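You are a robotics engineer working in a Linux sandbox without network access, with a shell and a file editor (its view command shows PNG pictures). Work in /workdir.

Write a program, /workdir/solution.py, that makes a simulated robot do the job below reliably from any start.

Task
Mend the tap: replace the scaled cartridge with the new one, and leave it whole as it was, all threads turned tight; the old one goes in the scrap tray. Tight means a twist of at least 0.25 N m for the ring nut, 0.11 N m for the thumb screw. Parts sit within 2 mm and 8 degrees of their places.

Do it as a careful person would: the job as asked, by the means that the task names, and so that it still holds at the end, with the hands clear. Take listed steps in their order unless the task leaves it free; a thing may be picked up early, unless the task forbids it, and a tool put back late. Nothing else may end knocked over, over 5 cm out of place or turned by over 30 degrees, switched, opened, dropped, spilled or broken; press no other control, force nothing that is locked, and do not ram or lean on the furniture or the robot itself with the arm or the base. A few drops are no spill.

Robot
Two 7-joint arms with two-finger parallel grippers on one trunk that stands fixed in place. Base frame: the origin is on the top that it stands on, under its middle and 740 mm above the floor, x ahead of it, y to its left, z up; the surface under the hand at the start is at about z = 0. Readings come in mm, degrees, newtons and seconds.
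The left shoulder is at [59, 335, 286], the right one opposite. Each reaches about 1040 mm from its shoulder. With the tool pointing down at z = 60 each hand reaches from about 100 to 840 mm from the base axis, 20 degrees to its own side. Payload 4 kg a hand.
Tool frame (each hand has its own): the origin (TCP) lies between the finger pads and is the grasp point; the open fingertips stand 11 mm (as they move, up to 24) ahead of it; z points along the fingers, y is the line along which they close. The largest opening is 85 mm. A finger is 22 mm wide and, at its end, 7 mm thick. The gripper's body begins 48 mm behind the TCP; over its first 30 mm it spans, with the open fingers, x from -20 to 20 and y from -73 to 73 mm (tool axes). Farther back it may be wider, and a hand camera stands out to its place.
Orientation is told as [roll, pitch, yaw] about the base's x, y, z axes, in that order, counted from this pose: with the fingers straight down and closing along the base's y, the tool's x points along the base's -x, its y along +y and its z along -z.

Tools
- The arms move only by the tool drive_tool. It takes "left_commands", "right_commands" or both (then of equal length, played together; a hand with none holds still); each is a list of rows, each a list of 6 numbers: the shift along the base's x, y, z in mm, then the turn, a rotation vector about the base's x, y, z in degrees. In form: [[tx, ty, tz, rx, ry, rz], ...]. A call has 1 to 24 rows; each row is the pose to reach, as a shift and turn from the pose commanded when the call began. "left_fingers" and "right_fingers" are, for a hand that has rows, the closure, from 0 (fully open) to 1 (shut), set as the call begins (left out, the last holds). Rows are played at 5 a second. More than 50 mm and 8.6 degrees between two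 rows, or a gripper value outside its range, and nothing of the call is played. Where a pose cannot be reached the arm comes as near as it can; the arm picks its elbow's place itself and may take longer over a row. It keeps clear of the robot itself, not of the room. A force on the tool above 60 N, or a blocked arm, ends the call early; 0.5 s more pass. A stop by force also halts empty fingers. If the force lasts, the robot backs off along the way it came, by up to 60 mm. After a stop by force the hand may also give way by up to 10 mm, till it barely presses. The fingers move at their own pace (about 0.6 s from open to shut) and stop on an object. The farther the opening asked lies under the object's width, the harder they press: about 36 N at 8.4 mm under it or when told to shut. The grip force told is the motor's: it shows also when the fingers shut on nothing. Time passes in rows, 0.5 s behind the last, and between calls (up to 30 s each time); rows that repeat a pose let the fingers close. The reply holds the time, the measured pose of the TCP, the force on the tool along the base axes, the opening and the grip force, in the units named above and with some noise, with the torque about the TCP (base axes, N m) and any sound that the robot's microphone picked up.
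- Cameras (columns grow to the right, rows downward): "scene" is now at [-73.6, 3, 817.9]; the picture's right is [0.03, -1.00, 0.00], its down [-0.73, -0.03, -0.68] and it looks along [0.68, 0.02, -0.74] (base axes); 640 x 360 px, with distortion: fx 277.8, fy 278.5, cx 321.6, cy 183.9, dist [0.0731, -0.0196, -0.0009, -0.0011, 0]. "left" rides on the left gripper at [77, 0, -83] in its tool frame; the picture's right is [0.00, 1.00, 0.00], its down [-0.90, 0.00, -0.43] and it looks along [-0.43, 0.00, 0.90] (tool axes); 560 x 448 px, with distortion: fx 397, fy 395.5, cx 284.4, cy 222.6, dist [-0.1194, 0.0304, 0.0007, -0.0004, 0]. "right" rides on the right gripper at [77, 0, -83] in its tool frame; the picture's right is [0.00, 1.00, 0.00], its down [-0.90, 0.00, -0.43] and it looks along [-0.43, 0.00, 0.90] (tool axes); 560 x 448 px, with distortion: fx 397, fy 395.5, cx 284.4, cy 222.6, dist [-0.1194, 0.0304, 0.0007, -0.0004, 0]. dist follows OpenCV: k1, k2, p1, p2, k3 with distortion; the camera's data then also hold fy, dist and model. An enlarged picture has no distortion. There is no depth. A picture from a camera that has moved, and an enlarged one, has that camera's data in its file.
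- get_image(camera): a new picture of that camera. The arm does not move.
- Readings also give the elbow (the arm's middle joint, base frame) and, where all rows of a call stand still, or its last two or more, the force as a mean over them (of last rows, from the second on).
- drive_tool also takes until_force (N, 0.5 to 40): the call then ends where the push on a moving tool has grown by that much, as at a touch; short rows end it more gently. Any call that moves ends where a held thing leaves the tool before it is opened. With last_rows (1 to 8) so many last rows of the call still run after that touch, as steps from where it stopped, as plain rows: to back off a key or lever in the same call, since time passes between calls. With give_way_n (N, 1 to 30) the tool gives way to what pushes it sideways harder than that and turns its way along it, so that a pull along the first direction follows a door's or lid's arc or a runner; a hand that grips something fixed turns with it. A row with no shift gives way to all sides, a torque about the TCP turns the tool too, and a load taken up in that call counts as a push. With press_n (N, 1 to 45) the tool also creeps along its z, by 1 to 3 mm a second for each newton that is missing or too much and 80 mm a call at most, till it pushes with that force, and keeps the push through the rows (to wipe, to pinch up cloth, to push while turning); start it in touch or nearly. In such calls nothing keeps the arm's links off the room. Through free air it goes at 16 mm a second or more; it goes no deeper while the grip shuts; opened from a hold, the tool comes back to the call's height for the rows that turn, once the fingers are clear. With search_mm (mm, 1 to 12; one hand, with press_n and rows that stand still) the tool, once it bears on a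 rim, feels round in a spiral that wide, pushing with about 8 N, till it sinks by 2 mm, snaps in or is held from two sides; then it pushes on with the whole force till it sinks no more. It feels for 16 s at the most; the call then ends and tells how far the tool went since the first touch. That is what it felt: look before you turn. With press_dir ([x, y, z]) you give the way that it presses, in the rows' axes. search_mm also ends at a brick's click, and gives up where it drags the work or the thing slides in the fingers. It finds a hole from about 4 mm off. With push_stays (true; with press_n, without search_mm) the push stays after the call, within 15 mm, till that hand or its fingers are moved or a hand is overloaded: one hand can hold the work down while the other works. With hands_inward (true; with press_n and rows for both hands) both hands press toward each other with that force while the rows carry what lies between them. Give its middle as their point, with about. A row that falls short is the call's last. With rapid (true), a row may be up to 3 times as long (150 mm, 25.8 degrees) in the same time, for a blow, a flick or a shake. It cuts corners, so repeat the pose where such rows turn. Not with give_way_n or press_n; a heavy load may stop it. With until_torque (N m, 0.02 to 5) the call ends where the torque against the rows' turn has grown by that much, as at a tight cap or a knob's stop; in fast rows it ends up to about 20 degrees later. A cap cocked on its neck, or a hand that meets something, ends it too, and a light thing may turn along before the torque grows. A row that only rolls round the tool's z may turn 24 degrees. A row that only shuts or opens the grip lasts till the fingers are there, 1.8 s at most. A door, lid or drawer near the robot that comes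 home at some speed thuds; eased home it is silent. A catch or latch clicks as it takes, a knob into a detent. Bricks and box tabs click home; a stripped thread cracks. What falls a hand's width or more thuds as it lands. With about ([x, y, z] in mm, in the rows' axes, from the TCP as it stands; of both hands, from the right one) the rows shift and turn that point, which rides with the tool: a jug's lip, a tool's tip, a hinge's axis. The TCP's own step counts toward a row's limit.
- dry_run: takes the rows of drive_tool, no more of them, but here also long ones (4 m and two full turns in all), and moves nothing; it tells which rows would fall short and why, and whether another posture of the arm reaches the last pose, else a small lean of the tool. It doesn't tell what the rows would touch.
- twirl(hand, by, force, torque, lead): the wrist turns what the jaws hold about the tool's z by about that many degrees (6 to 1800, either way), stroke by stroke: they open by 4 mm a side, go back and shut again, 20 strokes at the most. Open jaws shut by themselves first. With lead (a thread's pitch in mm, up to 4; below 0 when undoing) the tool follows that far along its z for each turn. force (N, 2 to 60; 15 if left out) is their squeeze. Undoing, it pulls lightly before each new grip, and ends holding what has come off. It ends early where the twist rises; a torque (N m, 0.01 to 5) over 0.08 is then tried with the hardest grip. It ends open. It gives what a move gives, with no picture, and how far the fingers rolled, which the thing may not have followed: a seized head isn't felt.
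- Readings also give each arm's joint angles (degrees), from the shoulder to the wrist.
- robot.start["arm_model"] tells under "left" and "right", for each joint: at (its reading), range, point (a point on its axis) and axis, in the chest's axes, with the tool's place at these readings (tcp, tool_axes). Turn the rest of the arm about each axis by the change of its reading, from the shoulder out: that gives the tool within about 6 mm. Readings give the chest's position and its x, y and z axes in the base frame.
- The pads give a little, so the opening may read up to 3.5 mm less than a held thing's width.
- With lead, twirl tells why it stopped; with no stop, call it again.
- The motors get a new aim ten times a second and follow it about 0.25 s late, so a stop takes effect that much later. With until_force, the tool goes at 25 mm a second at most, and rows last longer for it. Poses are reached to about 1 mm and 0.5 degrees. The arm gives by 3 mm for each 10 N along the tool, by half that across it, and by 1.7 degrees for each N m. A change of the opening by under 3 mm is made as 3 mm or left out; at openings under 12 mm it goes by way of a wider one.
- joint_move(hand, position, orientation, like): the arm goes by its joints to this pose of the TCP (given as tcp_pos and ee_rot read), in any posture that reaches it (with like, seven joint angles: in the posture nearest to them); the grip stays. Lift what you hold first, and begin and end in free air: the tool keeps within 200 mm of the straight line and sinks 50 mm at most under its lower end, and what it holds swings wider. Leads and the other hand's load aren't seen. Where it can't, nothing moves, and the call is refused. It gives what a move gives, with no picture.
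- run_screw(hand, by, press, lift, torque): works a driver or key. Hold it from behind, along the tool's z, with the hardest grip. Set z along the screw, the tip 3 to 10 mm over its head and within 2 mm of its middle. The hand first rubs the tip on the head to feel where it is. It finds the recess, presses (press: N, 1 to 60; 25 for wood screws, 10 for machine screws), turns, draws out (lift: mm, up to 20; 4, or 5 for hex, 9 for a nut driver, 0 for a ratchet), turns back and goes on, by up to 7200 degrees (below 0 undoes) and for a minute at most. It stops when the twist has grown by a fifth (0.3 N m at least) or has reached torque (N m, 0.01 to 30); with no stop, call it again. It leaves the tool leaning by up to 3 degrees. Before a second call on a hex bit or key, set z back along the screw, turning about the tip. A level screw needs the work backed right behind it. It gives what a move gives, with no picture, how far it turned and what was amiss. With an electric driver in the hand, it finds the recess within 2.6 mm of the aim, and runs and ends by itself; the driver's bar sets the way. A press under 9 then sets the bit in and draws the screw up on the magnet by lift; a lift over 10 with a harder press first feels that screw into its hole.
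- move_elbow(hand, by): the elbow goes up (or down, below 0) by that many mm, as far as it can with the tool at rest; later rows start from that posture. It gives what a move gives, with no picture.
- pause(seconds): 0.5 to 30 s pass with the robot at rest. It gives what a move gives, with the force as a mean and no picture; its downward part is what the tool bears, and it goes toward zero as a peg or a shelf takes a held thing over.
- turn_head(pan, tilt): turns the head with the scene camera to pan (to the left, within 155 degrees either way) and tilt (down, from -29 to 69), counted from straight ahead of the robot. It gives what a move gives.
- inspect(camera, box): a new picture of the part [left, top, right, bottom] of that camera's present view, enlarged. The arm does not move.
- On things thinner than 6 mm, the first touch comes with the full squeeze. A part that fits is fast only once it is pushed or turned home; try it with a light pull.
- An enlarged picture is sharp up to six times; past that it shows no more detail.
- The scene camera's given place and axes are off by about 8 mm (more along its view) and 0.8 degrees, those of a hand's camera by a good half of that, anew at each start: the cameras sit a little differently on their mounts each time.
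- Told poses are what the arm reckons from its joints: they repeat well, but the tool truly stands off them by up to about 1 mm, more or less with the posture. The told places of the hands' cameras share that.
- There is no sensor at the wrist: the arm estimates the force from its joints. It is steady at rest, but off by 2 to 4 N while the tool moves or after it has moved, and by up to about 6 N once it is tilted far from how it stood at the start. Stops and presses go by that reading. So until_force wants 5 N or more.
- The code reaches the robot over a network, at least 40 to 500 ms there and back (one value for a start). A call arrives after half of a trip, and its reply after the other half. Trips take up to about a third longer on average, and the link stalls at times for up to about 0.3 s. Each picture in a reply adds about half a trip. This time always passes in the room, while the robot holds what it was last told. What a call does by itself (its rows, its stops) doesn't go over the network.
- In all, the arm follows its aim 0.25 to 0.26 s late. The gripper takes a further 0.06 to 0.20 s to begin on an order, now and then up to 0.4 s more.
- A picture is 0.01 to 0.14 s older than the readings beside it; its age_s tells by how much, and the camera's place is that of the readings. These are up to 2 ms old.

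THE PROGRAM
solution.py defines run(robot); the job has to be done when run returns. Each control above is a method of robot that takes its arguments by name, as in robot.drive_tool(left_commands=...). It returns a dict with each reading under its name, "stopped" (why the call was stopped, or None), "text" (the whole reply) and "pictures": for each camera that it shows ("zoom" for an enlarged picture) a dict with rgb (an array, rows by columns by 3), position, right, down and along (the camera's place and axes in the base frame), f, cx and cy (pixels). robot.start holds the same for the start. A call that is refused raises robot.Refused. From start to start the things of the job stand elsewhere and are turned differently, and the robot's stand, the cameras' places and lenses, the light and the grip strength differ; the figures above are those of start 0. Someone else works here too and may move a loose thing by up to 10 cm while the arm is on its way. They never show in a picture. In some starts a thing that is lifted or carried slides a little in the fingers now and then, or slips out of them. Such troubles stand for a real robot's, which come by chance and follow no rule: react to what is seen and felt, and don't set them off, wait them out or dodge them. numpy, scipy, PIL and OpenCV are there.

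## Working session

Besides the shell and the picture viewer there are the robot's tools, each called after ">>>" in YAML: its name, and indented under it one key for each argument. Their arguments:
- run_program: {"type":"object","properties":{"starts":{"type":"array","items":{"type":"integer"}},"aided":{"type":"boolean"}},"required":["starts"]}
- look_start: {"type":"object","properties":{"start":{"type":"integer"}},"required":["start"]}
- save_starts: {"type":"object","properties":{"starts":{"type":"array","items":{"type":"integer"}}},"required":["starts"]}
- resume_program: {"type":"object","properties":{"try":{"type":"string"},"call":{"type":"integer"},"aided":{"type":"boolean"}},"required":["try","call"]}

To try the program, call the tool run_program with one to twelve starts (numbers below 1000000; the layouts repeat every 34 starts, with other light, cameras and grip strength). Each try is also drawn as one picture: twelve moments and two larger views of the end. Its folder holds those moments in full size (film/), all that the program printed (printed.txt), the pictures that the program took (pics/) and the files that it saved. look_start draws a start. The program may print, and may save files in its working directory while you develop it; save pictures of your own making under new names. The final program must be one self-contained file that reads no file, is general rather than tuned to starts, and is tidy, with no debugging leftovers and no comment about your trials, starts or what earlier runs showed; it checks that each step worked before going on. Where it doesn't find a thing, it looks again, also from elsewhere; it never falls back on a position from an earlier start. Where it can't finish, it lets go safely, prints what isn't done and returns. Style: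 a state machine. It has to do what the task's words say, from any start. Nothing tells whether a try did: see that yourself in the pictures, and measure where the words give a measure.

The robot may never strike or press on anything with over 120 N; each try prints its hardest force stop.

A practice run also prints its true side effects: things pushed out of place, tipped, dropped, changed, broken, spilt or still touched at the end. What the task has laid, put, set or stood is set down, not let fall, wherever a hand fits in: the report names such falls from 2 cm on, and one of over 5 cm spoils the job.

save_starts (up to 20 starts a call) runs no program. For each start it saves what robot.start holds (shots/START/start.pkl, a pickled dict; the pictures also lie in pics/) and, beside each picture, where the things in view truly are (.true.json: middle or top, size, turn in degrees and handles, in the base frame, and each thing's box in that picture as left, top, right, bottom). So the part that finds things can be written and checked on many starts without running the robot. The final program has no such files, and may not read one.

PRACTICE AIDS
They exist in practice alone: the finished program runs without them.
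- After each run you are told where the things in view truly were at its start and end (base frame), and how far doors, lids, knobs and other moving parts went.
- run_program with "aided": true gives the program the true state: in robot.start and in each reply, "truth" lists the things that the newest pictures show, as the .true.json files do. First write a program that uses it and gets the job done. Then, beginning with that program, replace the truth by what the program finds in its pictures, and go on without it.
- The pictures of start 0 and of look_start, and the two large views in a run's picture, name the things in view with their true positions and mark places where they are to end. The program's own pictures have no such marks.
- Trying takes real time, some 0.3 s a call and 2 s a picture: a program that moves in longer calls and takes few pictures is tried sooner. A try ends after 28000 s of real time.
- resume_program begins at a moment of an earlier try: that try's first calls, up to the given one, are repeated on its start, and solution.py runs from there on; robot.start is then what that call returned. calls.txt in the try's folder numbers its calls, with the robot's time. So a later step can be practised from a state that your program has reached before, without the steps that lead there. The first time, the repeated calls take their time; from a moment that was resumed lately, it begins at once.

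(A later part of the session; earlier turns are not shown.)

>>> run_program:
  starts: [0,2,26]
  aided: true

```text
start 0: the program ran to its end; ended at 664 s after 305 calls; force stops 0; side effects: none; picture: runs/023_start0/film.png
truly, at the start (base frame, mm): new cartridge middle [532.0, -74.0, 36.0], turned 127.0 degrees; mixer handle middle [600.0, -3.0, 162.0], turned 0.0 degrees; dome cover middle [600.0, 30.0, 131.0], turned 0.0 degrees; thumb screw middle [600.0, 30.0, 169.0], turned 0.0 degrees; scrap top [890.0, 0.0, 4.0], turned 0.0 degrees; tap leaflet middle [616.0, 346.0, 133.0], turned 3.0 degrees; cartridge holder middle [385.0, 0.0, 9.0], turned 0.0 degrees
truly, at the end (base frame, mm): new cartridge middle [720.0, 208.0, 15.0], turned 121.0 degrees; mixer handle middle [405.0, -65.0, 13.0], turned -42.0 degrees; ring nut middle [600.0, 30.0, 128.0], turned 163.0 degrees; dome cover middle [600.0, 30.0, 131.0], turned 1.0 degrees; thumb screw middle [829.0, -92.0, 8.0], turned 12.0 degrees; scaled cartridge middle [890.0, -8.0, 39.0], turned -20.0 degrees; scrap top [890.0, 0.0, 4.0], turned 0.0 degrees; cartridge holder middle [368.0, 0.0, 9.0], turned -5.0 degrees; tap leaflet middle [616.0, 346.0, 133.0], turned 3.0 degrees; scrap tray middle [890.0, 0.0, 15.0], turned 0.0 degrees
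ars again, or i  
== push home the dome cover t590 j[26.0, 56.0, -22.0, 51.0, 19.0, 75.0, -23.0]
      [596] drive  p[601.1, 29.3, 171.4] r[0.0, 1.1, -160.0] F[0.0, 0.0, 1.3] w24.8 stopped in row 11 (right hand): changed by as much as was as  
      [598] drive 22 p[601.6, 29.8, 170.1] r[-0.1, 1.6, -160.0] F[-5.4, -3.2, 21.4] w22.0  heard: snap 
      [600] drive 8 p[601.7, 29.7, 170.3] r[-0.1, 1.4, -159.9] F[-1.2, -0.3, 8.8] w21.6   
      [601] drive  p[599.7, 29.2, 177.2] r[-0.2, 0.7, -159.9] F[-0.3, 0.9, 0.7] w24.8 stopped in row 2 (right hand): the held thing left the tool;  
== push home the dome cover t601 j[26.0, 54.0, -22.0, 47.0, 18.0, 81.0, -22.0]
      [606] drive  p[600.8, 29.8, 170.2] r[-0.2, 0.7, -160.0] F[-1.5, 0.0, 1.2] w25.2 stopped in row 11 (right hand): changed by as much as was as  
      [608] drive 22 p[600.9, 30.2, 169.4] r[0.0, 1.1, -160.1] F[-7.7, -4.3, 21.8] w26.0   
      [609] drive 8 p[601.0, 30.1, 169.7] r[-0.2, 0.9, -160.0] F[-3.3, -0.5, 8.8] w25.2   
    feel (146, 25, 22) -0.17
    stem None [0.24] true [720.0, 208.0, 15.0] y121.0 t90
== fetch the handle t613 j[24.0, 56.0, -32.0, 40.0, 27.0, 89.0, 46.0]
    locate handle [662.3, -147.5, -0.1] y-119.3 t0.0 0.44
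    sight [662.2, -147.8, -0.1] y-120.4 t0.0 [0.57] true [661.8, -148.0, 13.0] y-30.0 t0
    sight [660.5, -149.9, -0.1] y-119.4 t0.0 [0.63] true [661.8, -148.0, 13.0] y-30.0 t0
    sight [660.3, -150.4, -0.1] y-119.4 t0.0 [0.72] true [661.8, -148.0, 13.0] y-30.0 t0
    close True 38.0 35.9 [-119.3, 0.0] ([-0.74, 0.01, 25.03], [-179.7, -0.1, 179.8])
== put on the handle t631 j[5.0, 59.0, -28.0, 61.0, 26.0, 66.0, 29.0]
    held [0.12, -0.03, 25.57] [179.2, -2.2, 179.6] => [600.3, 30.5, 210.4] y-91.0 t2.1 [0.77, 0.83] true [600.6, 32.5, 223.0] y-1.0 t0
== tighten the thumb screw t642 j[25.0, 58.0, -32.0, 42.0, 28.0, 86.0, 45.0]
      [650] drive 8 p[600.9, 29.6, 189.4] r[0.0, -2.2, -89.4] F[-0.3, -0.6, 0.3] w6.4   
    feel (181.0, 6) -15.7
Stopped: the thumb screw is not between the fingers. Not done: tighten the thumb screw; check
END {'new cartridge': '[720.0, 208.0, 15.0] y121.0 t90', 'mixer handle': '[405.0, -65.0, 13.0] y-42.0 t0', 'ring nut': '[600.0, 30.0, 128.0] y163.0 t0', 'dome cover': '[600.0, 30.0, 131.0] y1.0 t0', 'thumb screw': '[829.0, -92.0, 8.0] y12.0 t53', 'scaled cartridge': '[890.0, -8.0, 39.0] y-20.0 t13', 'cartridge holder': '[368.0, 0.0, 9.0] y-5.0 t0', 'tap leaflet': '[616.0, 346.0, 133.0] y3.0 t0', 'scrap tray': '[890.0, 0.0, 15.0] y0.0 t0'}

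start 2: the program ran to its end; ended at 586 s after 268 calls; force stops 0; side effects: none; picture: runs/023_start2/film.png
truly, at the start (base frame, mm): new cartridge middle [230.0, 345.0, 36.0], turned -113.0 degrees; mixer handle middle [347.0, 250.0, 162.0], turned -90.0 degrees; dome cover middle [380.0, 250.0, 131.0], turned -90.0 degrees; thumb screw middle [380.0, 250.0, 169.0], turned -90.0 degrees; scrap top [350.0, -40.0, 4.0], turned -90.0 degrees; scrap tray middle [350.0, -40.0, 15.0], turned -90.0 degrees; cartridge holder middle [350.0, 465.0, 9.0], turned -90.0 degrees; tap leaflet middle [665.0, 145.0, 133.0], turned -97.0 degrees
truly, at the end (base frame, mm): new cartridge middle [380.0, 250.0, 129.0], turned -89.0 degrees; mixer handle middle [229.0, 114.0, 13.0], turned -90.0 degrees; ring nut middle [380.0, 250.0, 129.0], turned 116.0 degrees; dome cover middle [215.0, 9.0, 15.0], turned -90.0 degrees; thumb screw middle [262.0, 114.0, 20.0], turned -10.0 degrees; scaled cartridge middle [345.0, -35.0, 39.0], turned -130.0 degrees; scrap top [350.0, -40.0, 4.0], turned -90.0 degrees; scrap tray middle [350.0, -40.0, 15.0], turned -90.0 degrees
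t0.0 [0.73] true [92.0, 42.0, 10.0] y44.0 t0
    sight [93.3, 40.6, -0.0] y149.9 t0.0 [0.72] true [92.0, 42.0, 10.0] y44.0 t0
    close True 43.9 38.9 [89.7, 0.0] ([1.36, 0.0, 25.73], [-120.2, -0.1, 180.0])
== put on the ring nut t441 j[115.0, 28.0, 42.0, 135.0, -39.0, 30.0, 49.0]
    held [1.04, -1.04, 25.69] [-120.2, 1.6, 179.8] => [380.6, 251.2, 210.1] y-135.1 t1.5 [0.91, 0.9] true [379.0, 251.0, 220.0] y119.0 t0
      [454] drive  p[379.7, 249.8, 152.5] r[0.0, 1.5, 165.0] F[-1.8, 2.8, -0.6] w43.9 stopped in row 10 (left hand): changed by as much as was ask  
      [455] drive  p[379.5, 249.9, 149.0] r[-0.1, 1.6, 165.1] F[-2.6, 0.5, 1.9] w43.9 stopped in row 4 (left hand): changed by as much as was aske  
      [456] drive  p[379.5, 249.9, 149.0] r[-0.1, 1.6, 165.1] F[-2.3, 0.5, 2.0] w43.9 stopped in row 3 (left hand): changed by as much as was aske  
== tighten the ring nut t458 j[143.0, -26.0, 117.0, 124.0, 33.0, 47.0, -32.0]
      [463] drive  p[380.8, 249.3, 166.4] r[0.3, 1.8, 165.1] F[-2.2, 1.5, 1.9] w28.3 stopped in row 7 (left hand): changed by as much as was aske  
      [464] drive  p[380.9, 248.9, 166.3] r[-0.1, 1.6, 165.1] F[-3.3, 1.3, 1.8] w28.1 stopped in row 3 (left hand): changed by as much as was aske  
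      [465] drive 8 p[380.9, 248.9, 166.2] r[-0.1, 1.5, 165.1] F[-4.3, 1.9, 7.2] w28.3   
    feel (138, 28) 4.47
      [570] twirl  p[380.4, 249.9, 143.2] r[0.1, -0.1, -166.6] F[-1.8, 1.0, -0.6] w65.5 the twist at the wrist rose to the torque asked for  
      [577] drive  p[381.2, 249.2, 161.5] r[0.1, -0.1, -166.6] F[-1.8, -1.0, 0.6] w27.6 stopped in row 11 (left hand): changed by as much as was ask  
      [578] drive 8 p[381.2, 249.3, 161.4] r[0.1, -0.1, -166.6] F[-3.1, -1.8, 8.5] w27.6   
    feel (138, 28) -0.33
== fetch the dome cover t579 j[138.0, -29.0, 106.0, 120.0, 34.0, 56.0, -63.0]
      [583] drive  p[265.0, 36.2, 236.9] r[-0.1, 0.1, 136.0] F[-2.0, 1.2, -0.4] w84.8   OUT OF REACH
Stopped: the arm did not get through (out of reach). Not done: fetch the dome cover; put on the dome cover; push home the dome cover; fetch the handle; put on the handle; tighten the thumb screw; check
END {'new cartridge': '[380.0, 250.0, 129.0] y-89.0 t0', 'mixer handle': '[229.0, 114.0, 13.0] y-90.0 t0', 'ring nut': '[380.0, 250.0, 129.0] y116.0 t0', 'dome cover': '[215.0, 9.0, 15.0] y-90.0 t0', 'thumb screw': '[262.0, 114.0, 20.0] y-10.0 t0', 'scaled cartridge': '[345.0, -35.0, 39.0] y-130.0 t13', 'scrap tray': '[350.0, -40.0, 15.0] y-90.0 t0'}

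start 26: the program ran to its end; ended at 450 s after 210 calls; force stops 0; side effects: none; picture: runs/023_start26/film.png
truly, at the start (base frame, mm): new cartridge middle [274.0, -213.0, 36.0], turned 90.0 degrees; mixer handle middle [347.0, -250.0, 162.0], turned -90.0 degrees; dome cover middle [380.0, -250.0, 131.0], turned -90.0 degrees; thumb screw middle [380.0, -250.0, 169.0], turned -90.0 degrees; scrap top [350.0, -540.0, 4.0], turned -90.0 degrees; cartridge holder middle [350.0, -35.0, 9.0], turned -90.0 degrees; scrap tray middle [350.0, -540.0, 15.0], turned -90.0 degrees; tap leaflet middle [626.0, -156.0, 133.0], turned -80.0 degrees
truly, at the end (base frame, mm): new cartridge middle [381.0, -249.0, 129.0], turned 90.0 degrees; mixer handle middle [230.0, -116.0, 13.0], turned -89.0 degrees; ring nut middle [112.0, -41.0, 10.0], turned 106.0 degrees; dome cover middle [232.0, -11.0, 15.0], turned -89.0 degrees; thumb screw middle [264.0, -116.0, 20.0], turned -11.0 degrees; scaled cartridge middle [354.0, -542.0, 40.0], turned -140.0 degrees; scrap top [350.0, -540.0, 4.0], turned -90.0 degrees; tap leaflet middle [626.0, -156.0, 133.0], turned -80.0 degrees; cartridge holder middle [350.0, -35.0, 9.0], turned -90.0 degrees; scrap tray middle [350.0, -540.0, 15.0], turned -90.0 degrees
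ght hand): the held thing left the tool;  
== push home the new cartridge t419 j[-1.0, 12.0, -18.0, 116.0, 4.0, 53.0, -19.0]
      [424] drive  p[381.1, -249.5, 188.3] r[0.0, -0.4, 179.9] F[-1.0, -1.4, 0.0] w4.0 stopped in row 10 (right hand): changed by as much as was as  
      [426] drive 22 p[381.9, -250.1, 188.0] r[0.2, 0.0, 179.9] F[-5.3, -4.6, 22.7] w0.0   
      [427] drive 8 p[381.9, -250.1, 188.2] r[0.1, -0.1, 179.9] F[-1.3, -3.3, 6.5] w0.0   
      [428] drive  p[380.2, -249.2, 198.3] r[0.1, -0.4, 179.9] F[-1.0, -0.7, -2.0] w4.0 stopped in row 2 (right hand): the held thing left the tool;  
== push home the new cartridge t428 j[-1.0, 12.0, -17.0, 116.0, 4.0, 53.0, -19.0]
      [433] drive  p[380.9, -249.7, 188.6] r[0.1, -0.5, 179.9] F[-1.0, -1.7, 1.2] w4.0 stopped in row 10 (right hand): changed by as much as was as  
      [435] drive 22 p[381.9, -249.5, 188.0] r[0.0, 0.0, 179.9] F[-3.3, -3.0, 21.0] w0.0   
      [436] drive 8 p[381.8, -249.5, 188.1] r[0.0, -0.2, 179.8] F[-0.8, -3.5, 7.6] w0.0   
      [437] drive  p[380.4, -250.0, 199.3] r[0.0, -0.3, 179.9] F[-0.3, -2.5, 0.7] w4.0 stopped in row 2 (right hand): the held thing left the tool;  
== push home the new cartridge t437 j[-1.0, 12.0, -17.0, 116.0, 4.0, 53.0, -19.0]
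      [443] drive  p[381.5, -249.4, 188.3] r[0.0, -0.4, 179.9] F[-0.3, -2.1, 1.2] w0.0 stopped in row 11 (right hand): changed by as much as was as  
      [444] drive 22 p[382.0, -249.6, 188.0] r[0.1, 0.0, 179.9] F[-3.2, -3.5, 21.9] w0.0   
      [446] drive 8 p[381.8, -249.7, 188.1] r[0.1, -0.2, 179.9] F[-0.5, -4.2, 8.2] w0.0   
      [447] drive  p[380.3, -249.7, 199.0] r[0.1, -0.4, 179.9] F[-0.7, -1.4, 0.5] w4.0 stopped in row 2 (right hand): the held thing left the tool;  
Stopped: 5 attempts to push home the new cartridge failed. Not done: push home the new cartridge; fetch the ring nut; put on the ring nut; tighten the ring nut; fetch the dome cover; put on the dome cover; push home the dome cover; fetch the handle; put on the handle; tighten the thumb screw; check
END {'new cartridge': '[381.0, -249.0, 129.0] y90.0 t0', 'mixer handle': '[230.0, -116.0, 13.0] y-89.0 t0', 'ring nut': '[112.0, -41.0, 10.0] y106.0 t0', 'dome cover': '[232.0, -11.0, 15.0] y-89.0 t0', 'thumb screw': '[264.0, -116.0, 20.0] y-11.0 t0', 'scaled cartridge': '[354.0, -542.0, 40.0] y-140.0 t0', 'tap leaflet': '[626.0, -156.0, 133.0] y-80.0 t0', 'cartridge holder': '[350.0, -35.0, 9.0] y-90.0 t0', 'scrap tray': '[350.0, -540.0, 15.0] y-90.0 t0'}
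```

```bash
cd /workdir && cat > lg.sh <<'EOF'
#!/bin/bash
# lg.sh RUN [from] [to]
sed -e 's/stopped in row \([0-9]*\) ([a-z]* hand): /#\1 /' -e 's/changed by as much as was as[ked]*/touch/' -e 's/ drive / /' -e 's/, /,/g' -e 's/  */ /g' runs/$1/printed.txt | awk -v a="${2:-}" -v b="${3:-}" 'BEGIN{on=(a=="")} {if(a!="" && $0 ~ a) on=1; if(on && b!="" && $0 ~ b) exit; if(on) print}' | cut -c1-190
EOF
chmod +x lg.sh; ./lg.sh 023_start0
```

```text
== survey 
== calibrate t0 j[31.0,5.0,-3.0,79.0,0.0,96.0,146.0]
 [38] p[600.8,29.5,205.2] r[0.1,0.1,-90.2] F[0.0,0.3,0.8] w5.2 #13 touch 
 [40] 8 p[600.8,29.4,205.1] r[0.3,0.2,-90.2] F[-1.6,-0.8,8.4] w5.2 
 feel (181.0,6) -0.13
 tray True [891.7,1.4,-0.1] y0.0 t0.0 true [890.0,0.0,4.0]
 locate new cartridge [532.7,-74.6,-0.1] y-90.1 t0.0 0.27
 locate new cartridge [532.7,-74.6,-0.1] y-90.1 t0.0 0.25
 locate new cartridge [532.7,-74.6,-0.1] y-90.1 t0.0 0.24
 locate new cartridge [532.7,-74.6,-0.1] y-90.1 t0.0 0.26
 locate new cartridge [528.7,-24.6,-0.1] y-90.1 t0.0 0.13
 locate new cartridge [532.7,-74.6,-0.1] y-90.1 t0.0 0.29
 cal [600.7,29.4,-0.1] y-90.1 t0.0 [-1.24,-5.84,5.75,-0.01,0.36,-0.04] [0.78,0.8,0.86,0.85,0.81,0.85,0.83,0.83,0.74,0.75,0.77,0.78] gains [0.95,1.0,0.98] tray [891.7,1.4,-0.1] y0.0 t0.0 new 
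== unscrew the thumb screw t41 j[36.0,53.0,7.0,40.0,-6.0,87.0,59.0]
 [143] p[601.0,29.9,195.8] r[0.4,0.4,-77.3] F[-1.2,1.3,-0.7] w20.0 #9 touch 
 [145] p[600.2,30.8,192.8] r[-0.2,0.1,-77.3] F[-1.6,0.0,0.9] w20.0 #6 touch 
== take off the handle t147 j[19.0,62.0,-56.0,42.0,47.0,92.0,51.0]
 close True 38.0 35.8 [-89.9,0.1] ([-0.11,0.01,25.73],[179.8,0.1,179.9])
== park the handle t157 j[19.0,60.0,-53.0,41.0,44.0,91.0,39.0]
 held [-2.05,-0.51,24.28] [179.5,3.7,179.6] => [659.4,-152.4,211.6] y-120.5 t3.9 [0.73,0.68] true [660.8,-150.0,221.0] y-30.0 t4
 [166] p[661.3,-150.3,27.6] r[0.0,3.6,-119.8] F[-2.4,0.4,0.4] w38.0 #9 touch 
 [168] p[660.8,-149.9,27.3] r[0.0,3.7,-119.5] F[-0.9,-1.2,-0.4] w38.0 #4 touch 
 sight [660.3,-149.5,-0.1] y-119.3 t0.0 [0.64] true [661.8,-148.0,13.0] y-30.0 t0
== take off the dome cover t171 j[-5.0,63.0,-50.0,64.0,45.0,67.0,19.0]
 close True 50.4 35.6 [-150.0,25.1] ([-6.35,0.01,27.1],[-120.0,25.2,179.9])
 [184] p[594.9,26.0,155.8] r[0.0,25.0,-150.0] F[-0.3,-0.6,-1.5] w50.4 heard: pop 
== park the dome cover t188 j[19.0,37.0,-26.0,84.0,29.0,40.0,-26.0]
 held [-7.34,-0.38,26.5] [-120.0,24.8,179.9] => [524.4,-180.7,209.4] y-90.1 t0.2 [0.81,0.81] true [525.0,-180.0,224.0] y0.0 t0
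 [198] p[521.5,-183.8,27.4] r[0.1,25.0,-150.0] F[-0.1,-1.8,1.1] w50.4 #11 touch 
 sight [525.8,-181.1,-0.1] y-90.1 t0.0 [0.84] true [526.0,-181.0,15.0] y-1.0 t0
== unscrew the ring nut t202 j[2.0,34.0,-14.0,122.0,26.0,2.0,-8.0]
 [283] p[601.1,29.7,146.8] r[-0.1,0.6,-77.0] F[-1.5,-0.5,0.2] w43.6 #9 touch 
== take off the ring nut t286 j[20.0,61.0,-43.0,48.0,37.0,81.0,52.0]
 close True 44.0 35.5 [-150.0,0.1] ([0.25,0.01,24.73],[-120.0,-0.3,179.9])
== park the ring nut t303 j[24.0,56.0,-32.0,41.0,27.0,88.0,-15.0]
 held [-1.3,-0.37,19.66] [-120.0,0.5,179.7] => [418.7,-121.5,215.7] y-90.1 t0.8 [0.22,0.89] true [420.0,-121.0,225.0] y163.0 t0
 [313] p[422.4,-120.1,22.3] r[0.0,0.5,-150.2] F[-1.2,0.4,3.9] w44.0 #9 touch 
 [314] p[422.3,-120.1,22.3] r[-0.1,0.5,-150.2] F[-1.2,0.3,0.9] w44.0 #3 touch 
 sight [421.8,-119.9,-0.1] y-90.1 t0.0 [0.77] true [423.0,-119.0,10.0] y163.0 t0
== take off the scaled cartridge t317 j[10.0,38.0,-30.0,110.0,30.0,38.0,-27.0]
 close True 20.8 35.4 [-139.9,35.2] ([-29.68,0.0,60.94],[-40.2,35.1,180.0])
== scrap the scaled cartridge t339 j[10.0,34.0,-32.0,96.0,35.0,22.0,-21.0]
 tray False [891.7,1.4,-0.1] y0.0 t0.0 true [890.0,0.0,4.0]
 tray True [892.7,-0.6,-0.1] y0.0 t0.0 true [890.0,0.0,4.0]
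 held [-31.46,-0.82,62.32] [-41.0,34.7,-179.4] => [875.2,-6.9,166.0] y-20.2 t0.3 [0.9,0.9] true [876.0,-6.0,204.0] y-20.0 t1
 [354] p[884.6,-4.4,71.1] r[-0.2,34.7,-159.6] F[0.7,0.1,1.7] w20.8 #10 touch 
 sight None [0.37] true [890.0,-8.0,39.0] y-20.0 t13
not seen in tray
== fetch the new cartridge t358 j[16.0,67.0,-27.0,32.0,31.0,50.0,-11.0]
 locate new cartridge [532.7,-74.6,-0.1] y-90.1 t0.0 0.27
 marks 0.92
 sight [532.4,-75.0,-0.1] y-53.8 t0.0 [0.75] true [532.0,-74.0,36.0] y127.0 t0
 sight [531.6,-74.6,-0.1] y-52.8 t0.0 [0.7] true [532.0,-74.0,36.0] y127.0 t0
 sight [531.0,-74.5,-0.1] y-52.4 t0.0 [0.66] true [532.0,-74.0,36.0] y127.0 t0
 close True 20.8 35.7 [-172.8,0.0] ([-0.87,-0.07,64.83],[-59.6,0.0,-179.9])
== put on the new cartridge t375 j[13.0,45.0,-26.0,83.0,22.0,58.0,-38.0]
 held [-2.21,-0.08,67.21] [-59.7,-1.1,179.8] => [599.5,28.0,168.6] y-0.3 t0.9 [0.7,0.71] true [601.0,31.0,206.0] y180.0 t0
 [384] p[601.8,32.1,184.0] r[0.1,-1.1,-120.2] F[-1.6,0.1,1.6] w20.8 #13 touch 
 [386] p[601.8,32.1,184.0] r[0.1,-1.1,-120.2] F[-1.3,0.3,1.6] w20.8 #4 touch 
 [388] 25 p[603.5,34.0,176.5] r[0.0,-0.4,-120.4] F[-5.9,-1.4,23.4] w20.8 
 [390] 40 p[603.5,34.1,175.8] r[0.1,0.0,-120.6] F[-10.8,-5.0,39.1] w20.8 
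== push home the new cartridge t392 j[24.0,60.0,-34.0,43.0,29.0,85.0,14.0]
 [400] p[600.6,28.6,190.7] r[-0.1,-0.4,-90.5] F[-0.7,1.2,2.9] w10.4 #5 touch 
 [401] p[600.6,28.4,190.5] r[-0.1,-0.4,-90.3] F[-0.3,1.3,3.2] w10.4 #5 touch 
 [403] 22 p[601.6,29.5,189.0] r[0.5,0.6,-89.8] F[-2.5,-3.3,21.1] w10.0 
 [404] 8 p[601.6,29.6,188.9] r[0.3,0.5,-89.8] F[0.3,-1.3,8.2] w10.0 
 feel (164,4,22) 0.78
== fetch the ring nut t405 j[23.0,58.0,-37.0,42.0,31.0,87.0,44.0]
 locate ring nut [423.8,-119.9,-0.1] y-90.1 t0.0 0.67
 sight [423.7,-119.8,-0.1] y-90.1 t0.0 [0.8] true [423.0,-119.0,10.0] y163.0 t0
 sight [422.1,-120.3,-0.1] y-90.1 t0.0 [0.78] true [423.0,-119.0,10.0] y163.0 t0
 sight [421.7,-120.4,-0.1] y-90.1 t0.0 [0.82] true [423.0,-119.0,10.0] y163.0 t0
 close True 44.0 35.4 [-150.0,-0.1] ([-0.46,-0.01,24.63],[-120.1,-0.1,-179.9])
== put on the ring nut t421 j[13.0,37.0,-24.0,110.0,23.0,39.0,-21.0]
 held [-0.28,-0.4,23.81] [-120.1,0.4,180.0] => [600.4,29.5,211.4] y-90.0 t0.5 [0.88,0.88] true [602.0,30.0,220.0] y163.0 t0
 [434] p[599.2,28.9,148.0] r[-0.1,0.3,-150.1] F[-3.4,-1.9,-0.2] w44.0 #11 touch 
 [435] p[599.2,28.9,148.0] r[-0.1,0.2,-150.1] F[-3.7,-2.3,-0.5] w44.0 #3 touch 
== tighten the ring nut t437 j[25.0,56.0,-25.0,49.0,21.0,77.0,-14.0]
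 [442] p[602.0,29.3,166.3] r[0.1,0.5,-150.1] F[-2.0,-2.4,2.2] w28.1 #9 touch 
 [444] p[601.9,29.4,166.2] r[0.0,0.1,-150.1] F[-0.4,-0.9,1.6] w28.4 #4 touch 
 [445] 8 p[601.9,29.5,166.2] r[0.0,0.2,-150.1] F[-1.7,-2.1,7.7] w28.4 
 feel (138,28) 4.57
 [546] twirl p[600.2,29.0,142.8] r[-0.1,0.1,-109.9] F[-0.8,-1.3,0.4] w65.2 the twist at the wrist rose to the torque asked for 
 [553] p[600.4,29.5,161.6] r[-0.1,0.1,-109.9] F[-1.7,-0.6,2.2] w28.4 #12 touch 
 [554] 8 p[600.4,29.5,161.6] r[0.0,0.2,-110.0] F[-3.1,-1.9,7.3] w28.4 
 feel (138,28) -0.03
== fetch the dome cover t556 j[23.0,57.0,-32.0,45.0,27.0,83.0,25.0]
 locate dome cover [525.8,-181.1,-0.1] y-90.1 t0.0 0.51
 sight [526.5,-181.0,-0.1] y-90.1 t0.0 [0.67] true [526.0,-181.0,15.0] y-1.0 t0
 sight [525.2,-181.1,-0.1] y-90.1 t0.0 [0.63] true [526.0,-181.0,15.0] y-1.0 t0
 sight [524.8,-181.0,-0.1] y-90.1 t0.0 [0.73] true [526.0,-181.0,15.0] y-1.0 t0
 close True 50.8 35.7 [-159.9,-0.0] ([-0.44,0.01,24.43],[-110.2,0.1,179.8])
== put on the dome cover t572 j[5.0,42.0,-21.0,96.0,20.0,46.0,-14.0]
 held [0.01,-0.33,23.59] [-110.2,0.2,179.9] => [601.5,29.9,211.9] y-90.1 t0.3 [0.74,0.74] true [603.0,30.0,226.0] y-1.0 t0
 [583] p[600.3,29.1,161.6] r[0.1,0.3,-159.9] F[-1.6,-0.6,0.5] w50.8 #4 touch 
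 [585] p[600.5,29.1,161.1] r[0.1,0.4,-159.9] F[-0.7,0.4,0.6] w50.8 #4 touch 
 [588] 8 p[599.2,29.2,143.6] r[0.1,1.1,-159.9] F[-0.6,0.7,1.1] w50.8 #6 it sank and bears again,or i 
== push home the dome cover t590 j[26.0,56.0,-22.0,51.0,19.0,75.0,-23.0]
 [596] p[601.1,29.3,171.4] r[0.0,1.1,-160.0] F[0.0,0.0,1.3] w24.8 #11 touch 
 [598] 22 p[601.6,29.8,170.1] r[-0.1,1.6,-160.0] F[-5.4,-3.2,21.4] w22.0 heard: snap 
 [600] 8 p[601.7,29.7,170.3] r[-0.1,1.4,-159.9] F[-1.2,-0.3,8.8] w21.6 
 [601] p[599.7,29.2,177.2] r[-0.2,0.7,-159.9] F[-0.3,0.9,0.7] w24.8 #2 the held thing left the tool; 
== push home the dome cover t601 j[26.0,54.0,-22.0,47.0,18.0,81.0,-22.0]
 [606] p[600.8,29.8,170.2] r[-0.2,0.7,-160.0] F[-1.5,0.0,1.2] w25.2 #11 touch 
 [608] 22 p[600.9,30.2,169.4] r[0.0,1.1,-160.1] F[-7.7,-4.3,21.8] w26.0 
 [609] 8 p[601.0,30.1,169.7] r[-0.2,0.9,-160.0] F[-3.3,-0.5,8.8] w25.2 
 feel (146,25,22) -0.17
 stem None [0.24] true [720.0,208.0,15.0] y121.0 t90
== fetch the handle t613 j[24.0,56.0,-32.0,40.0,27.0,89.0,46.0]
 locate handle [662.3,-147.5,-0.1] y-119.3 t0.0 0.44
 sight [662.2,-147.8,-0.1] y-120.4 t0.0 [0.57] true [661.8,-148.0,13.0] y-30.0 t0
 sight [660.5,-149.9,-0.1] y-119.4 t0.0 [0.63] true [661.8,-148.0,13.0] y-30.0 t0
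 sight [660.3,-150.4,-0.1] y-119.4 t0.0 [0.72] true [661.8,-148.0,13.0] y-30.0 t0
 close True 38.0 35.9 [-119.3,0.0] ([-0.74,0.01,25.03],[-179.7,-0.1,179.8])
== put on the handle t631 j[5.0,59.0,-28.0,61.0,26.0,66.0,29.0]
 held [0.12,-0.03,25.57] [179.2,-2.2,179.6] => [600.3,30.5,210.4] y-91.0 t2.1 [0.77,0.83] true [600.6,32.5,223.0] y-1.0 t0
== tighten the thumb screw t642 j[25.0,58.0,-32.0,42.0,28.0,86.0,45.0]
 [650] 8 p[600.9,29.6,189.4] r[0.0,-2.2,-89.4] F[-0.3,-0.6,0.3] w6.4 
 feel (181.0,6) -15.7
Stopped: the thumb screw is not between the fingers. Not done: tighten the thumb screw; check
END {'new cartridge': '[720.0,208.0,15.0] y121.0 t90','mixer handle': '[405.0,-65.0,13.0] y-42.0 t0','ring nut': '[600.0,30.0,128.0] y163.0 t0','dome cover': '[600.0,30.0,131.0] y1.0 t0','th
```

View /workdir/runs/023_start0/film.png

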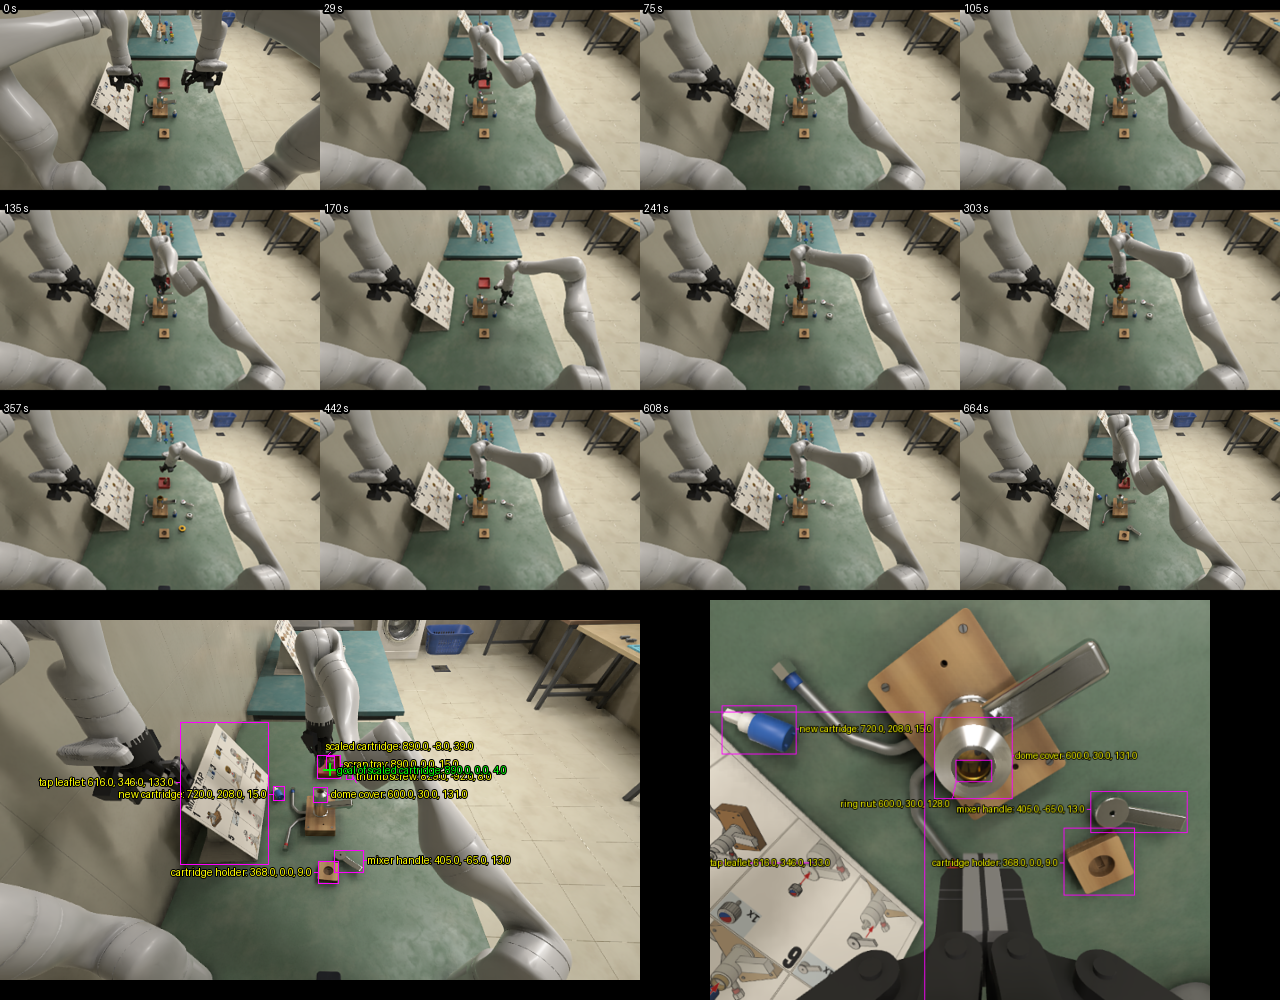

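```bash
cd /workdir && ./lg.sh 023_start2 "" "== tighten the ring" | grep -v "locate new"; ./lg.sh 023_start26 "" "== push home" | grep -v "locate new"
```

```text
== survey 
== calibrate t0 j[-8.0,15.0,32.0,84.0,-8.0,83.0,-140.0]
 [40] p[380.9,249.6,205.3] r[-0.1,-0.2,179.7] F[-2.2,-0.1,1.7] w6.0 #11 touch 
 [41] 8 p[380.8,249.6,205.2] r[0.0,0.0,-180.0] F[-3.8,0.8,8.0] w6.0 
 feel (181.0,6) -0.03
 tray True [352.8,-38.3,-0.0] y90.0 t0.0 true [350.0,-40.0,4.0]
 cal [380.8,249.7,-0.0] y179.9 t0.0 [3.05,-2.88,-3.65,-0.0,0.01,0.45] [0.69,0.74,0.75,0.75,0.71,0.74,0.73,0.74,0.72,0.76,0.72,0.7] gains [0.96,1.0,0.97] tray [352.8,-38.3,-0.0] y90.0 t0.0 ne
== unscrew the thumb screw t42 j[10.0,10.0,-5.0,114.0,1.0,56.0,-15.0]
 [144] p[380.5,250.1,195.5] r[0.2,0.2,-125.0] F[-2.2,2.8,-0.6] w20.0 #6 touch 
== take off the handle t146 j[46.0,12.0,38.0,118.0,-9.0,52.0,-58.0]
 close True 38.0 39.0 [-180.0,-0.1] ([-0.31,0.02,26.23],[-180.0,-0.1,179.6])
== park the handle t157 j[37.0,11.0,27.0,117.0,-6.0,54.0,-6.0]
 held [-1.39,-0.74,27.61] [179.5,-0.6,180.0] => [259.2,115.4,208.7] y179.1 t0.3 [0.78,0.74] true [259.5,115.0,221.0] y-90.0 t4
 [166] p[262.6,113.9,27.2] r[-0.3,-0.5,-179.5] F[1.3,1.4,1.5] w38.0 #10 touch 
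 sight [262.4,115.4,-0.0] y-179.4 t0.0 [0.5] true [262.5,114.0,13.0] y-90.0 t0
== take off the dome cover t169 j[54.0,24.0,10.0,132.0,-12.0,25.0,-34.0]
 close True 49.9 38.9 [-190.1,0.0] ([-0.33,-0.01,24.33],[-170.0,-0.1,-179.8])
 [180] p[380.9,249.8,152.3] r[-0.1,0.1,169.9] F[-0.9,-0.1,-1.3] w49.9 heard: pop 
== park the dome cover t185 j[38.0,11.0,28.0,117.0,-6.0,53.0,4.0]
 held [-0.56,-1.11,24.21] [-170.0,1.1,180.0] => [215.8,10.3,211.3] y-180.0 t1.3 [0.79,0.79] true [215.0,10.0,226.0] y-90.0 t0
 [194] p[215.6,8.4,25.1] r[-0.1,1.3,169.9] F[-2.1,1.9,2.2] w49.9 #10 touch 
 sight [215.8,9.2,-0.0] y179.9 t0.0 [0.61] true [215.0,9.0,15.0] y-90.0 t0
== unscrew the ring nut t198 j[70.0,29.0,7.0,123.0,-6.0,28.0,-49.0]
 [275] p[380.2,250.1,143.6] r[0.0,0.1,-125.1] F[-1.6,0.2,0.8] w43.9 #7 touch 
== take off the ring nut t277 j[64.0,29.0,69.0,123.0,-35.0,51.0,-29.0]
 close True 43.7 38.4 [-190.1,-0.1] ([-0.43,0.02,25.73],[-170.0,-0.2,179.7])
== park the ring nut t293 j[61.0,16.0,59.0,117.0,-16.0,56.0,16.0]
 held [-0.46,-1.28,21.73] [-170.0,1.2,179.9] => [95.9,40.3,214.0] y150.0 t1.5 [0.87,0.87] true [95.0,40.0,224.0] y45.0 t0
 [302] p[95.2,38.7,25.4] r[0.1,1.2,140.0] F[-1.3,-1.3,-0.1] w43.7 OUT OF REACH
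 [303] p[95.2,38.5,25.5] r[0.1,1.2,140.0] F[-1.4,-1.3,-0.1] w43.7 OUT OF REACH
 sight [93.4,41.8,-0.0] y149.9 t0.0 [0.86] true [92.0,42.0,10.0] y44.0 t0
== take off the scaled cartridge t306 j[99.0,25.0,19.0,134.0,-18.0,22.0,-25.0]
 close True 20.8 39.4 [-189.9,-0.1] ([0.4,0.0,64.33],[-80.2,-0.1,180.0])
== scrap the scaled cartridge t327 j[65.0,16.0,64.0,117.0,-17.0,57.0,17.0]
 tray True [352.8,-38.3,-0.0] y90.0 t0.0 true [350.0,-40.0,4.0]
 tray True [351.8,-39.3,-0.0] y90.0 t0.0 true [350.0,-40.0,4.0]
 held [-1.32,-1.59,66.78] [-79.9,-0.3,-179.9] => [351.7,-37.1,169.9] y-129.9 t0.4 [0.73,0.71] true [351.0,-38.0,208.0] y-130.0 t0
 [341] p[352.4,-41.6,68.8] r[-0.1,-0.2,130.1] F[-0.5,1.0,1.6] w20.8 #10 touch 
 sight [347.8,-36.9,4.0] y-129.9 t0.0 [0.41] true [345.0,-35.0,39.0] y-130.0 t13
== fetch the new cartridge t345 j[79.0,35.0,43.0,94.0,-26.0,63.0,22.0]
 marks 0.83
 sight [230.7,345.0,-0.0] y-114.1 t0.0 [0.65] true [230.0,345.0,36.0] y-113.0 t0
 sight [232.0,345.4,-0.0] y-113.8 t0.0 [0.62] true [230.0,345.0,36.0] y-113.0 t0
 sight [232.3,345.6,-0.0] y-112.4 t0.0 [0.57] true [230.0,345.0,36.0] y-113.0 t0
 close True 20.8 38.8 [-183.8,-15.1] ([13.15,0.0,65.67],[-108.6,-15.1,180.0])
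== put on the new cartridge t361 j[125.0,-29.0,114.0,139.0,32.0,50.0,-33.0]
 held [10.66,0.17,68.7] [-109.8,-15.4,179.3] => [377.9,248.8,166.7] y-91.3 t0.6 [0.79,0.79] true [379.0,249.0,204.0] y-91.0 t0
 [369] p[387.9,252.7,186.4] r[-0.2,-15.5,-160.4] F[-2.5,-0.9,1.4] w20.8 #12 touch 
 [370] p[387.4,253.0,185.9] r[0.4,-15.0,-160.6] F[-1.4,-0.6,-0.9] w20.8 #3 touch 
 [373] 25 p[388.4,252.8,172.4] r[0.3,-15.4,-160.6] F[-4.3,0.8,16.6] w20.8 
 [375] 40 p[388.1,252.0,156.4] r[0.1,-15.5,-160.6] F[-9.1,2.3,38.5] w20.8 
== push home the new cartridge t376 j[145.0,-37.0,120.0,110.0,24.0,64.0,-55.0]
 [385] p[381.1,249.8,188.3] r[0.0,-0.1,179.6] F[-1.5,-0.2,0.9] w4.4 #11 touch 
 [387] 22 p[381.6,247.7,187.8] r[0.0,0.0,-179.9] F[-6.7,-1.1,21.9] w0.0 
 [388] 8 p[381.5,247.9,188.0] r[0.1,0.0,-179.9] F[-4.2,-2.3,9.0] w0.0 
 [389] p[380.7,251.7,200.7] r[0.1,0.0,179.7] F[-3.1,-0.9,-1.7] w3.9 #2 the held thing left the tool; 
== push home the new cartridge t389 j[135.0,-24.0,107.0,118.0,27.0,58.0,-41.0]
 [394] p[381.0,249.4,188.3] r[0.1,-0.1,179.6] F[-1.8,0.1,2.2] w3.9 #10 touch 
 [396] 22 p[381.9,247.4,187.7] r[-0.1,0.1,179.6] F[-3.7,-0.9,18.4] w0.0 
 [397] 8 p[381.8,247.5,187.8] r[0.0,0.2,179.6] F[-0.5,-1.2,7.8] w0.0 
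 [398] p[379.6,251.4,200.0] r[-0.2,-0.1,179.7] F[-3.3,0.9,-0.4] w3.9 #2 the held thing left the tool; 
== push home the new cartridge t398 j[135.0,-24.0,107.0,118.0,27.0,58.0,-42.0]
 [403] p[381.0,249.9,188.3] r[0.3,0.0,179.7] F[-1.3,0.0,2.2] w3.9 #10 touch 
 [405] 22 p[381.4,248.5,187.7] r[0.0,0.2,179.6] F[-3.2,1.2,19.4] w0.0 
 [407] 8 p[381.4,248.5,187.8] r[0.2,0.2,179.6] F[-1.0,-0.4,8.5] w0.0 
 [407] p[380.4,250.7,199.8] r[-0.2,-0.5,179.6] F[-2.5,-0.4,-1.4] w3.9 #2 the held thing left the tool; 
== push home the new cartridge t407 j[136.0,-24.0,107.0,117.0,27.0,59.0,-42.0]
 [412] p[380.8,250.2,188.3] r[0.2,-0.5,179.6] F[-2.3,0.8,2.1] w3.9 #11 touch 
 [414] 22 p[381.3,248.2,187.9] r[0.2,-0.3,179.6] F[-6.6,-0.1,22.1] w0.0 
 [416] 8 p[381.3,248.3,188.0] r[0.3,-0.4,179.6] F[-4.0,-1.6,8.9] w0.0 
 [416] p[381.0,251.0,200.4] r[-0.2,-0.5,179.6] F[-1.2,0.3,-2.3] w3.9 #2 the held thing left the tool; 
== push home the new cartridge t416 j[136.0,-24.0,106.0,117.0,28.0,59.0,-43.0]
 [421] p[380.4,249.7,188.2] r[0.3,-0.5,179.6] F[-2.3,-0.5,1.2] w3.9 #10 touch 
 [423] 22 p[380.7,249.2,187.8] r[-0.1,-0.4,179.6] F[-6.6,1.4,22.9] w3.9 
 [424] 8 p[380.7,249.2,188.0] r[0.1,-0.5,179.6] F[-3.8,0.5,9.3] w3.9 
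 feel (164,4,22) -0.22
== fetch the ring nut t425 j[135.0,-25.0,106.0,117.0,28.0,59.0,-43.0]
 locate ring nut [93.4,41.8,-0.0] y149.9 t0.0 0.69
 sight [92.1,42.0,-0.0] y149.9 t0.0 [0.84] true [92.0,42.0,10.0] y44.0 t0
 sight [92.9,41.3,-0.0] y149.9 t0.0 [0.73] true [92.0,42.0,10.0] y44.0 t0
 sight [93.3,40.6,-0.0] y149.9 t0.0 [0.72] true [92.0,42.0,10.0] y44.0 t0
 close True 43.9 38.9 [89.7,0.0] ([1.36,0.0,25.73],[-120.2,-0.1,180.0])
== put on the ring nut t441 j[115.0,28.0,42.0,135.0,-39.0,30.0,49.0]
 held [1.04,-1.04,25.69] [-120.2,1.6,179.8] => [380.6,251.2,210.1] y-135.1 t1.5 [0.91,0.9] true [379.0,251.0,220.0] y119.0 t0
 [454] p[379.7,249.8,152.5] r[0.0,1.5,165.0] F[-1.8,2.8,-0.6] w43.9 #10 touch 
 [455] p[379.5,249.9,149.0] r[-0.1,1.6,165.1] F[-2.6,0.5,1.9] w43.9 #4 touch 
 [456] p[379.5,249.9,149.0] r[-0.1,1.6,165.1] F[-2.3,0.5,2.0] w43.9 #3 touch 
== survey 
== calibrate t0 j[24.0,14.0,58.0,88.0,-12.0,85.0,-146.0]
 [44] p[380.2,-249.4,205.2] r[0.0,-0.3,179.8] F[-0.3,-0.7,0.4] w6.0 #12 touch 
 [46] 8 p[380.5,-249.3,205.2] r[0.0,-0.2,179.8] F[-1.7,-1.2,7.0] w6.0 
 feel (181.0,6) -0.03
 tray True [348.9,-526.6,-0.0] y90.0 t0.0 true [350.0,-540.0,4.0]
 cal [380.9,-249.6,-0.0] y180.0 t0.0 [-0.16,-4.52,-0.31,-0.3,0.34,0.05] [0.74,0.77,0.76,0.78,0.81,0.83,0.75,0.72,0.84,0.85,0.8,0.78] gains [0.95,1.0,1.01] tray [348.9,-526.6,-0.0] y90.0 t0.0
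== unscrew the thumb screw t47 j[35.0,9.0,24.0,115.0,-5.0,56.0,-8.0]
 [147] p[380.4,-250.0,193.8] r[0.1,0.1,-96.9] F[-0.8,-1.2,0.1] w20.0 #7 touch 
== take off the handle t148 j[-15.0,14.0,-34.0,116.0,10.0,52.0,58.0]
 close True 38.0 32.3 [-179.9,-0.2] ([-0.05,0.01,26.13],[179.9,-0.2,179.9])
== park the handle t161 j[-3.0,12.0,-20.0,115.0,5.0,54.0,-19.0]
 held [-2.81,-1.26,27.57] [179.2,-0.1,-179.8] => [258.1,-113.5,208.7] y179.1 t0.3 [0.7,0.72] true [259.5,-115.0,220.0] y-90.0 t4
 [170] p[263.4,-115.7,27.2] r[0.1,-0.1,-179.6] F[-1.0,-2.0,-0.3] w38.0 #11 touch 
 sight [262.7,-114.4,-0.0] y-179.7 t0.0 [0.47] true [263.5,-115.4,13.0] y-89.0 t0
== take off the dome cover t174 j[28.0,26.0,-23.0,132.0,23.0,26.0,-70.0]
 close True 50.0 32.9 [-170.2,0.0] ([-0.5,0.0,25.03],[169.8,0.0,-180.0])
 [186] p[380.0,-249.8,152.3] r[0.2,0.0,-170.2] F[-0.3,-1.8,-0.7] w50.0 heard: pop 
== park the dome cover t191 j[-5.0,13.0,-23.0,116.0,6.0,53.0,-11.0]
 held [-1.23,-1.5,24.37] [169.8,0.3,179.8] => [229.7,-7.9,211.1] y-179.8 t0.4 [0.84,0.84] true [230.0,-10.0,226.0] y-89.0 t0
 [201] p[232.4,-10.9,24.9] r[-0.1,0.4,-169.5] F[-1.5,-0.4,1.6] w50.0 #10 touch 
 sight [231.2,-9.7,-0.0] y180.0 t0.0 [0.77] true [232.0,-11.0,15.0] y-89.0 t0
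== unscrew the ring nut t204 j[43.0,32.0,-26.0,120.0,26.0,33.0,-77.0]
 [281] p[380.8,-250.1,143.1] r[0.0,-0.2,-97.1] F[-1.9,-1.5,0.9] w43.6 #8 touch 
== take off the ring nut t283 j[-37.0,44.0,-80.0,120.0,50.0,63.0,14.0]
 close True 44.0 32.4 [-169.8,0.2] ([0.44,0.01,25.23],[169.8,0.1,179.9])
== park the ring nut t300 j[-38.0,25.0,-69.0,115.0,27.0,59.0,-34.0]
 held [-0.59,-1.12,20.57] [169.8,1.2,-179.8] => [109.1,-39.9,215.1] y-149.9 t1.1 [0.9,0.9] true [110.0,-41.0,224.0] y106.0 t0
 [310] p[112.4,-40.6,22.2] r[-0.1,1.4,-139.7] F[0.1,-1.2,-0.4] w44.0 #10 touch 
 sight [111.4,-39.6,-0.0] y-150.0 t0.0 [0.9] true [112.0,-41.0,10.0] y106.0 t0
== take off the scaled cartridge t313 j[49.0,32.0,-42.0,133.0,47.0,30.0,-88.0]
 close True 20.8 32.6 [-170.2,-0.1] ([-0.08,-0.07,65.53],[-99.8,-0.1,-179.9])
== scrap the scaled cartridge t336 j[-28.0,17.0,-52.0,114.0,16.0,56.0,-22.0]
 tray True [348.9,-540.6,-0.0] y90.0 t0.0 true [350.0,-540.0,4.0]
 tray True [352.9,-540.6,-0.0] y90.0 t0.0 true [350.0,-540.0,4.0]
 held [-2.18,-1.11,66.84] [-99.5,-0.8,179.8] => [351.9,-538.2,168.3] y-139.6 t0.9 [0.72,0.72] true [352.0,-540.0,205.0] y-140.0 t0
 [352] p[354.7,-543.3,69.2] r[-0.1,-0.8,139.4] F[-1.1,-1.4,1.2] w20.8 #10 touch 
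 sight [354.3,-541.5,4.0] y-140.8 t0.0 [0.68] true [354.0,-542.0,40.0] y-140.0 t0
== fetch the new cartridge t355 j[-59.0,21.0,-30.0,112.0,13.0,51.0,-18.0]
 marks -0.8
 sight [274.4,-212.8,-0.0] y-90.9 t0.0 [0.74] true [274.0,-213.0,36.0] y90.0 t0
 sight [273.9,-213.5,-0.0] y-89.5 t0.0 [0.57] true [274.0,-213.0,36.0] y90.0 t0
 sight [273.4,-213.9,-0.0] y-87.2 t0.0 [0.57] true [274.0,-213.0,36.0] y90.0 t0
 close True 20.8 33.2 [-79.5,-4.9] ([3.75,-0.0,65.65],[172.3,-4.9,-180.0])
== put on the new cartridge t374 j[-8.0,22.0,-53.0,136.0,36.0,39.0,27.0]
 held [3.51,-0.03,66.9] [168.7,-5.5,178.9] => [381.3,-250.6,168.9] y-93.6 t1.4 [0.65,0.64] true [381.0,-249.0,205.0] y87.0 t1
 [382] p[380.3,-246.9,189.0] r[0.0,-5.4,-78.9] F[-1.4,-1.1,0.8] w20.4 #9 touch 
 [384] p[380.4,-247.1,184.6] r[-0.1,-5.7,-79.1] F[-0.5,-1.2,-0.5] w20.4 #5 touch 
 [385] p[380.5,-247.1,184.0] r[-0.2,-5.8,-79.1] F[-0.1,-0.8,-1.8] w20.4 #3 touch 
 [387] 25 p[380.5,-247.4,161.1] r[0.1,-5.6,-79.0] F[-2.5,-2.0,13.1] w20.4 
 [390] 40 p[380.8,-247.9,156.7] r[0.3,-6.0,-79.3] F[-8.1,-8.3,39.0] w20.4 
```

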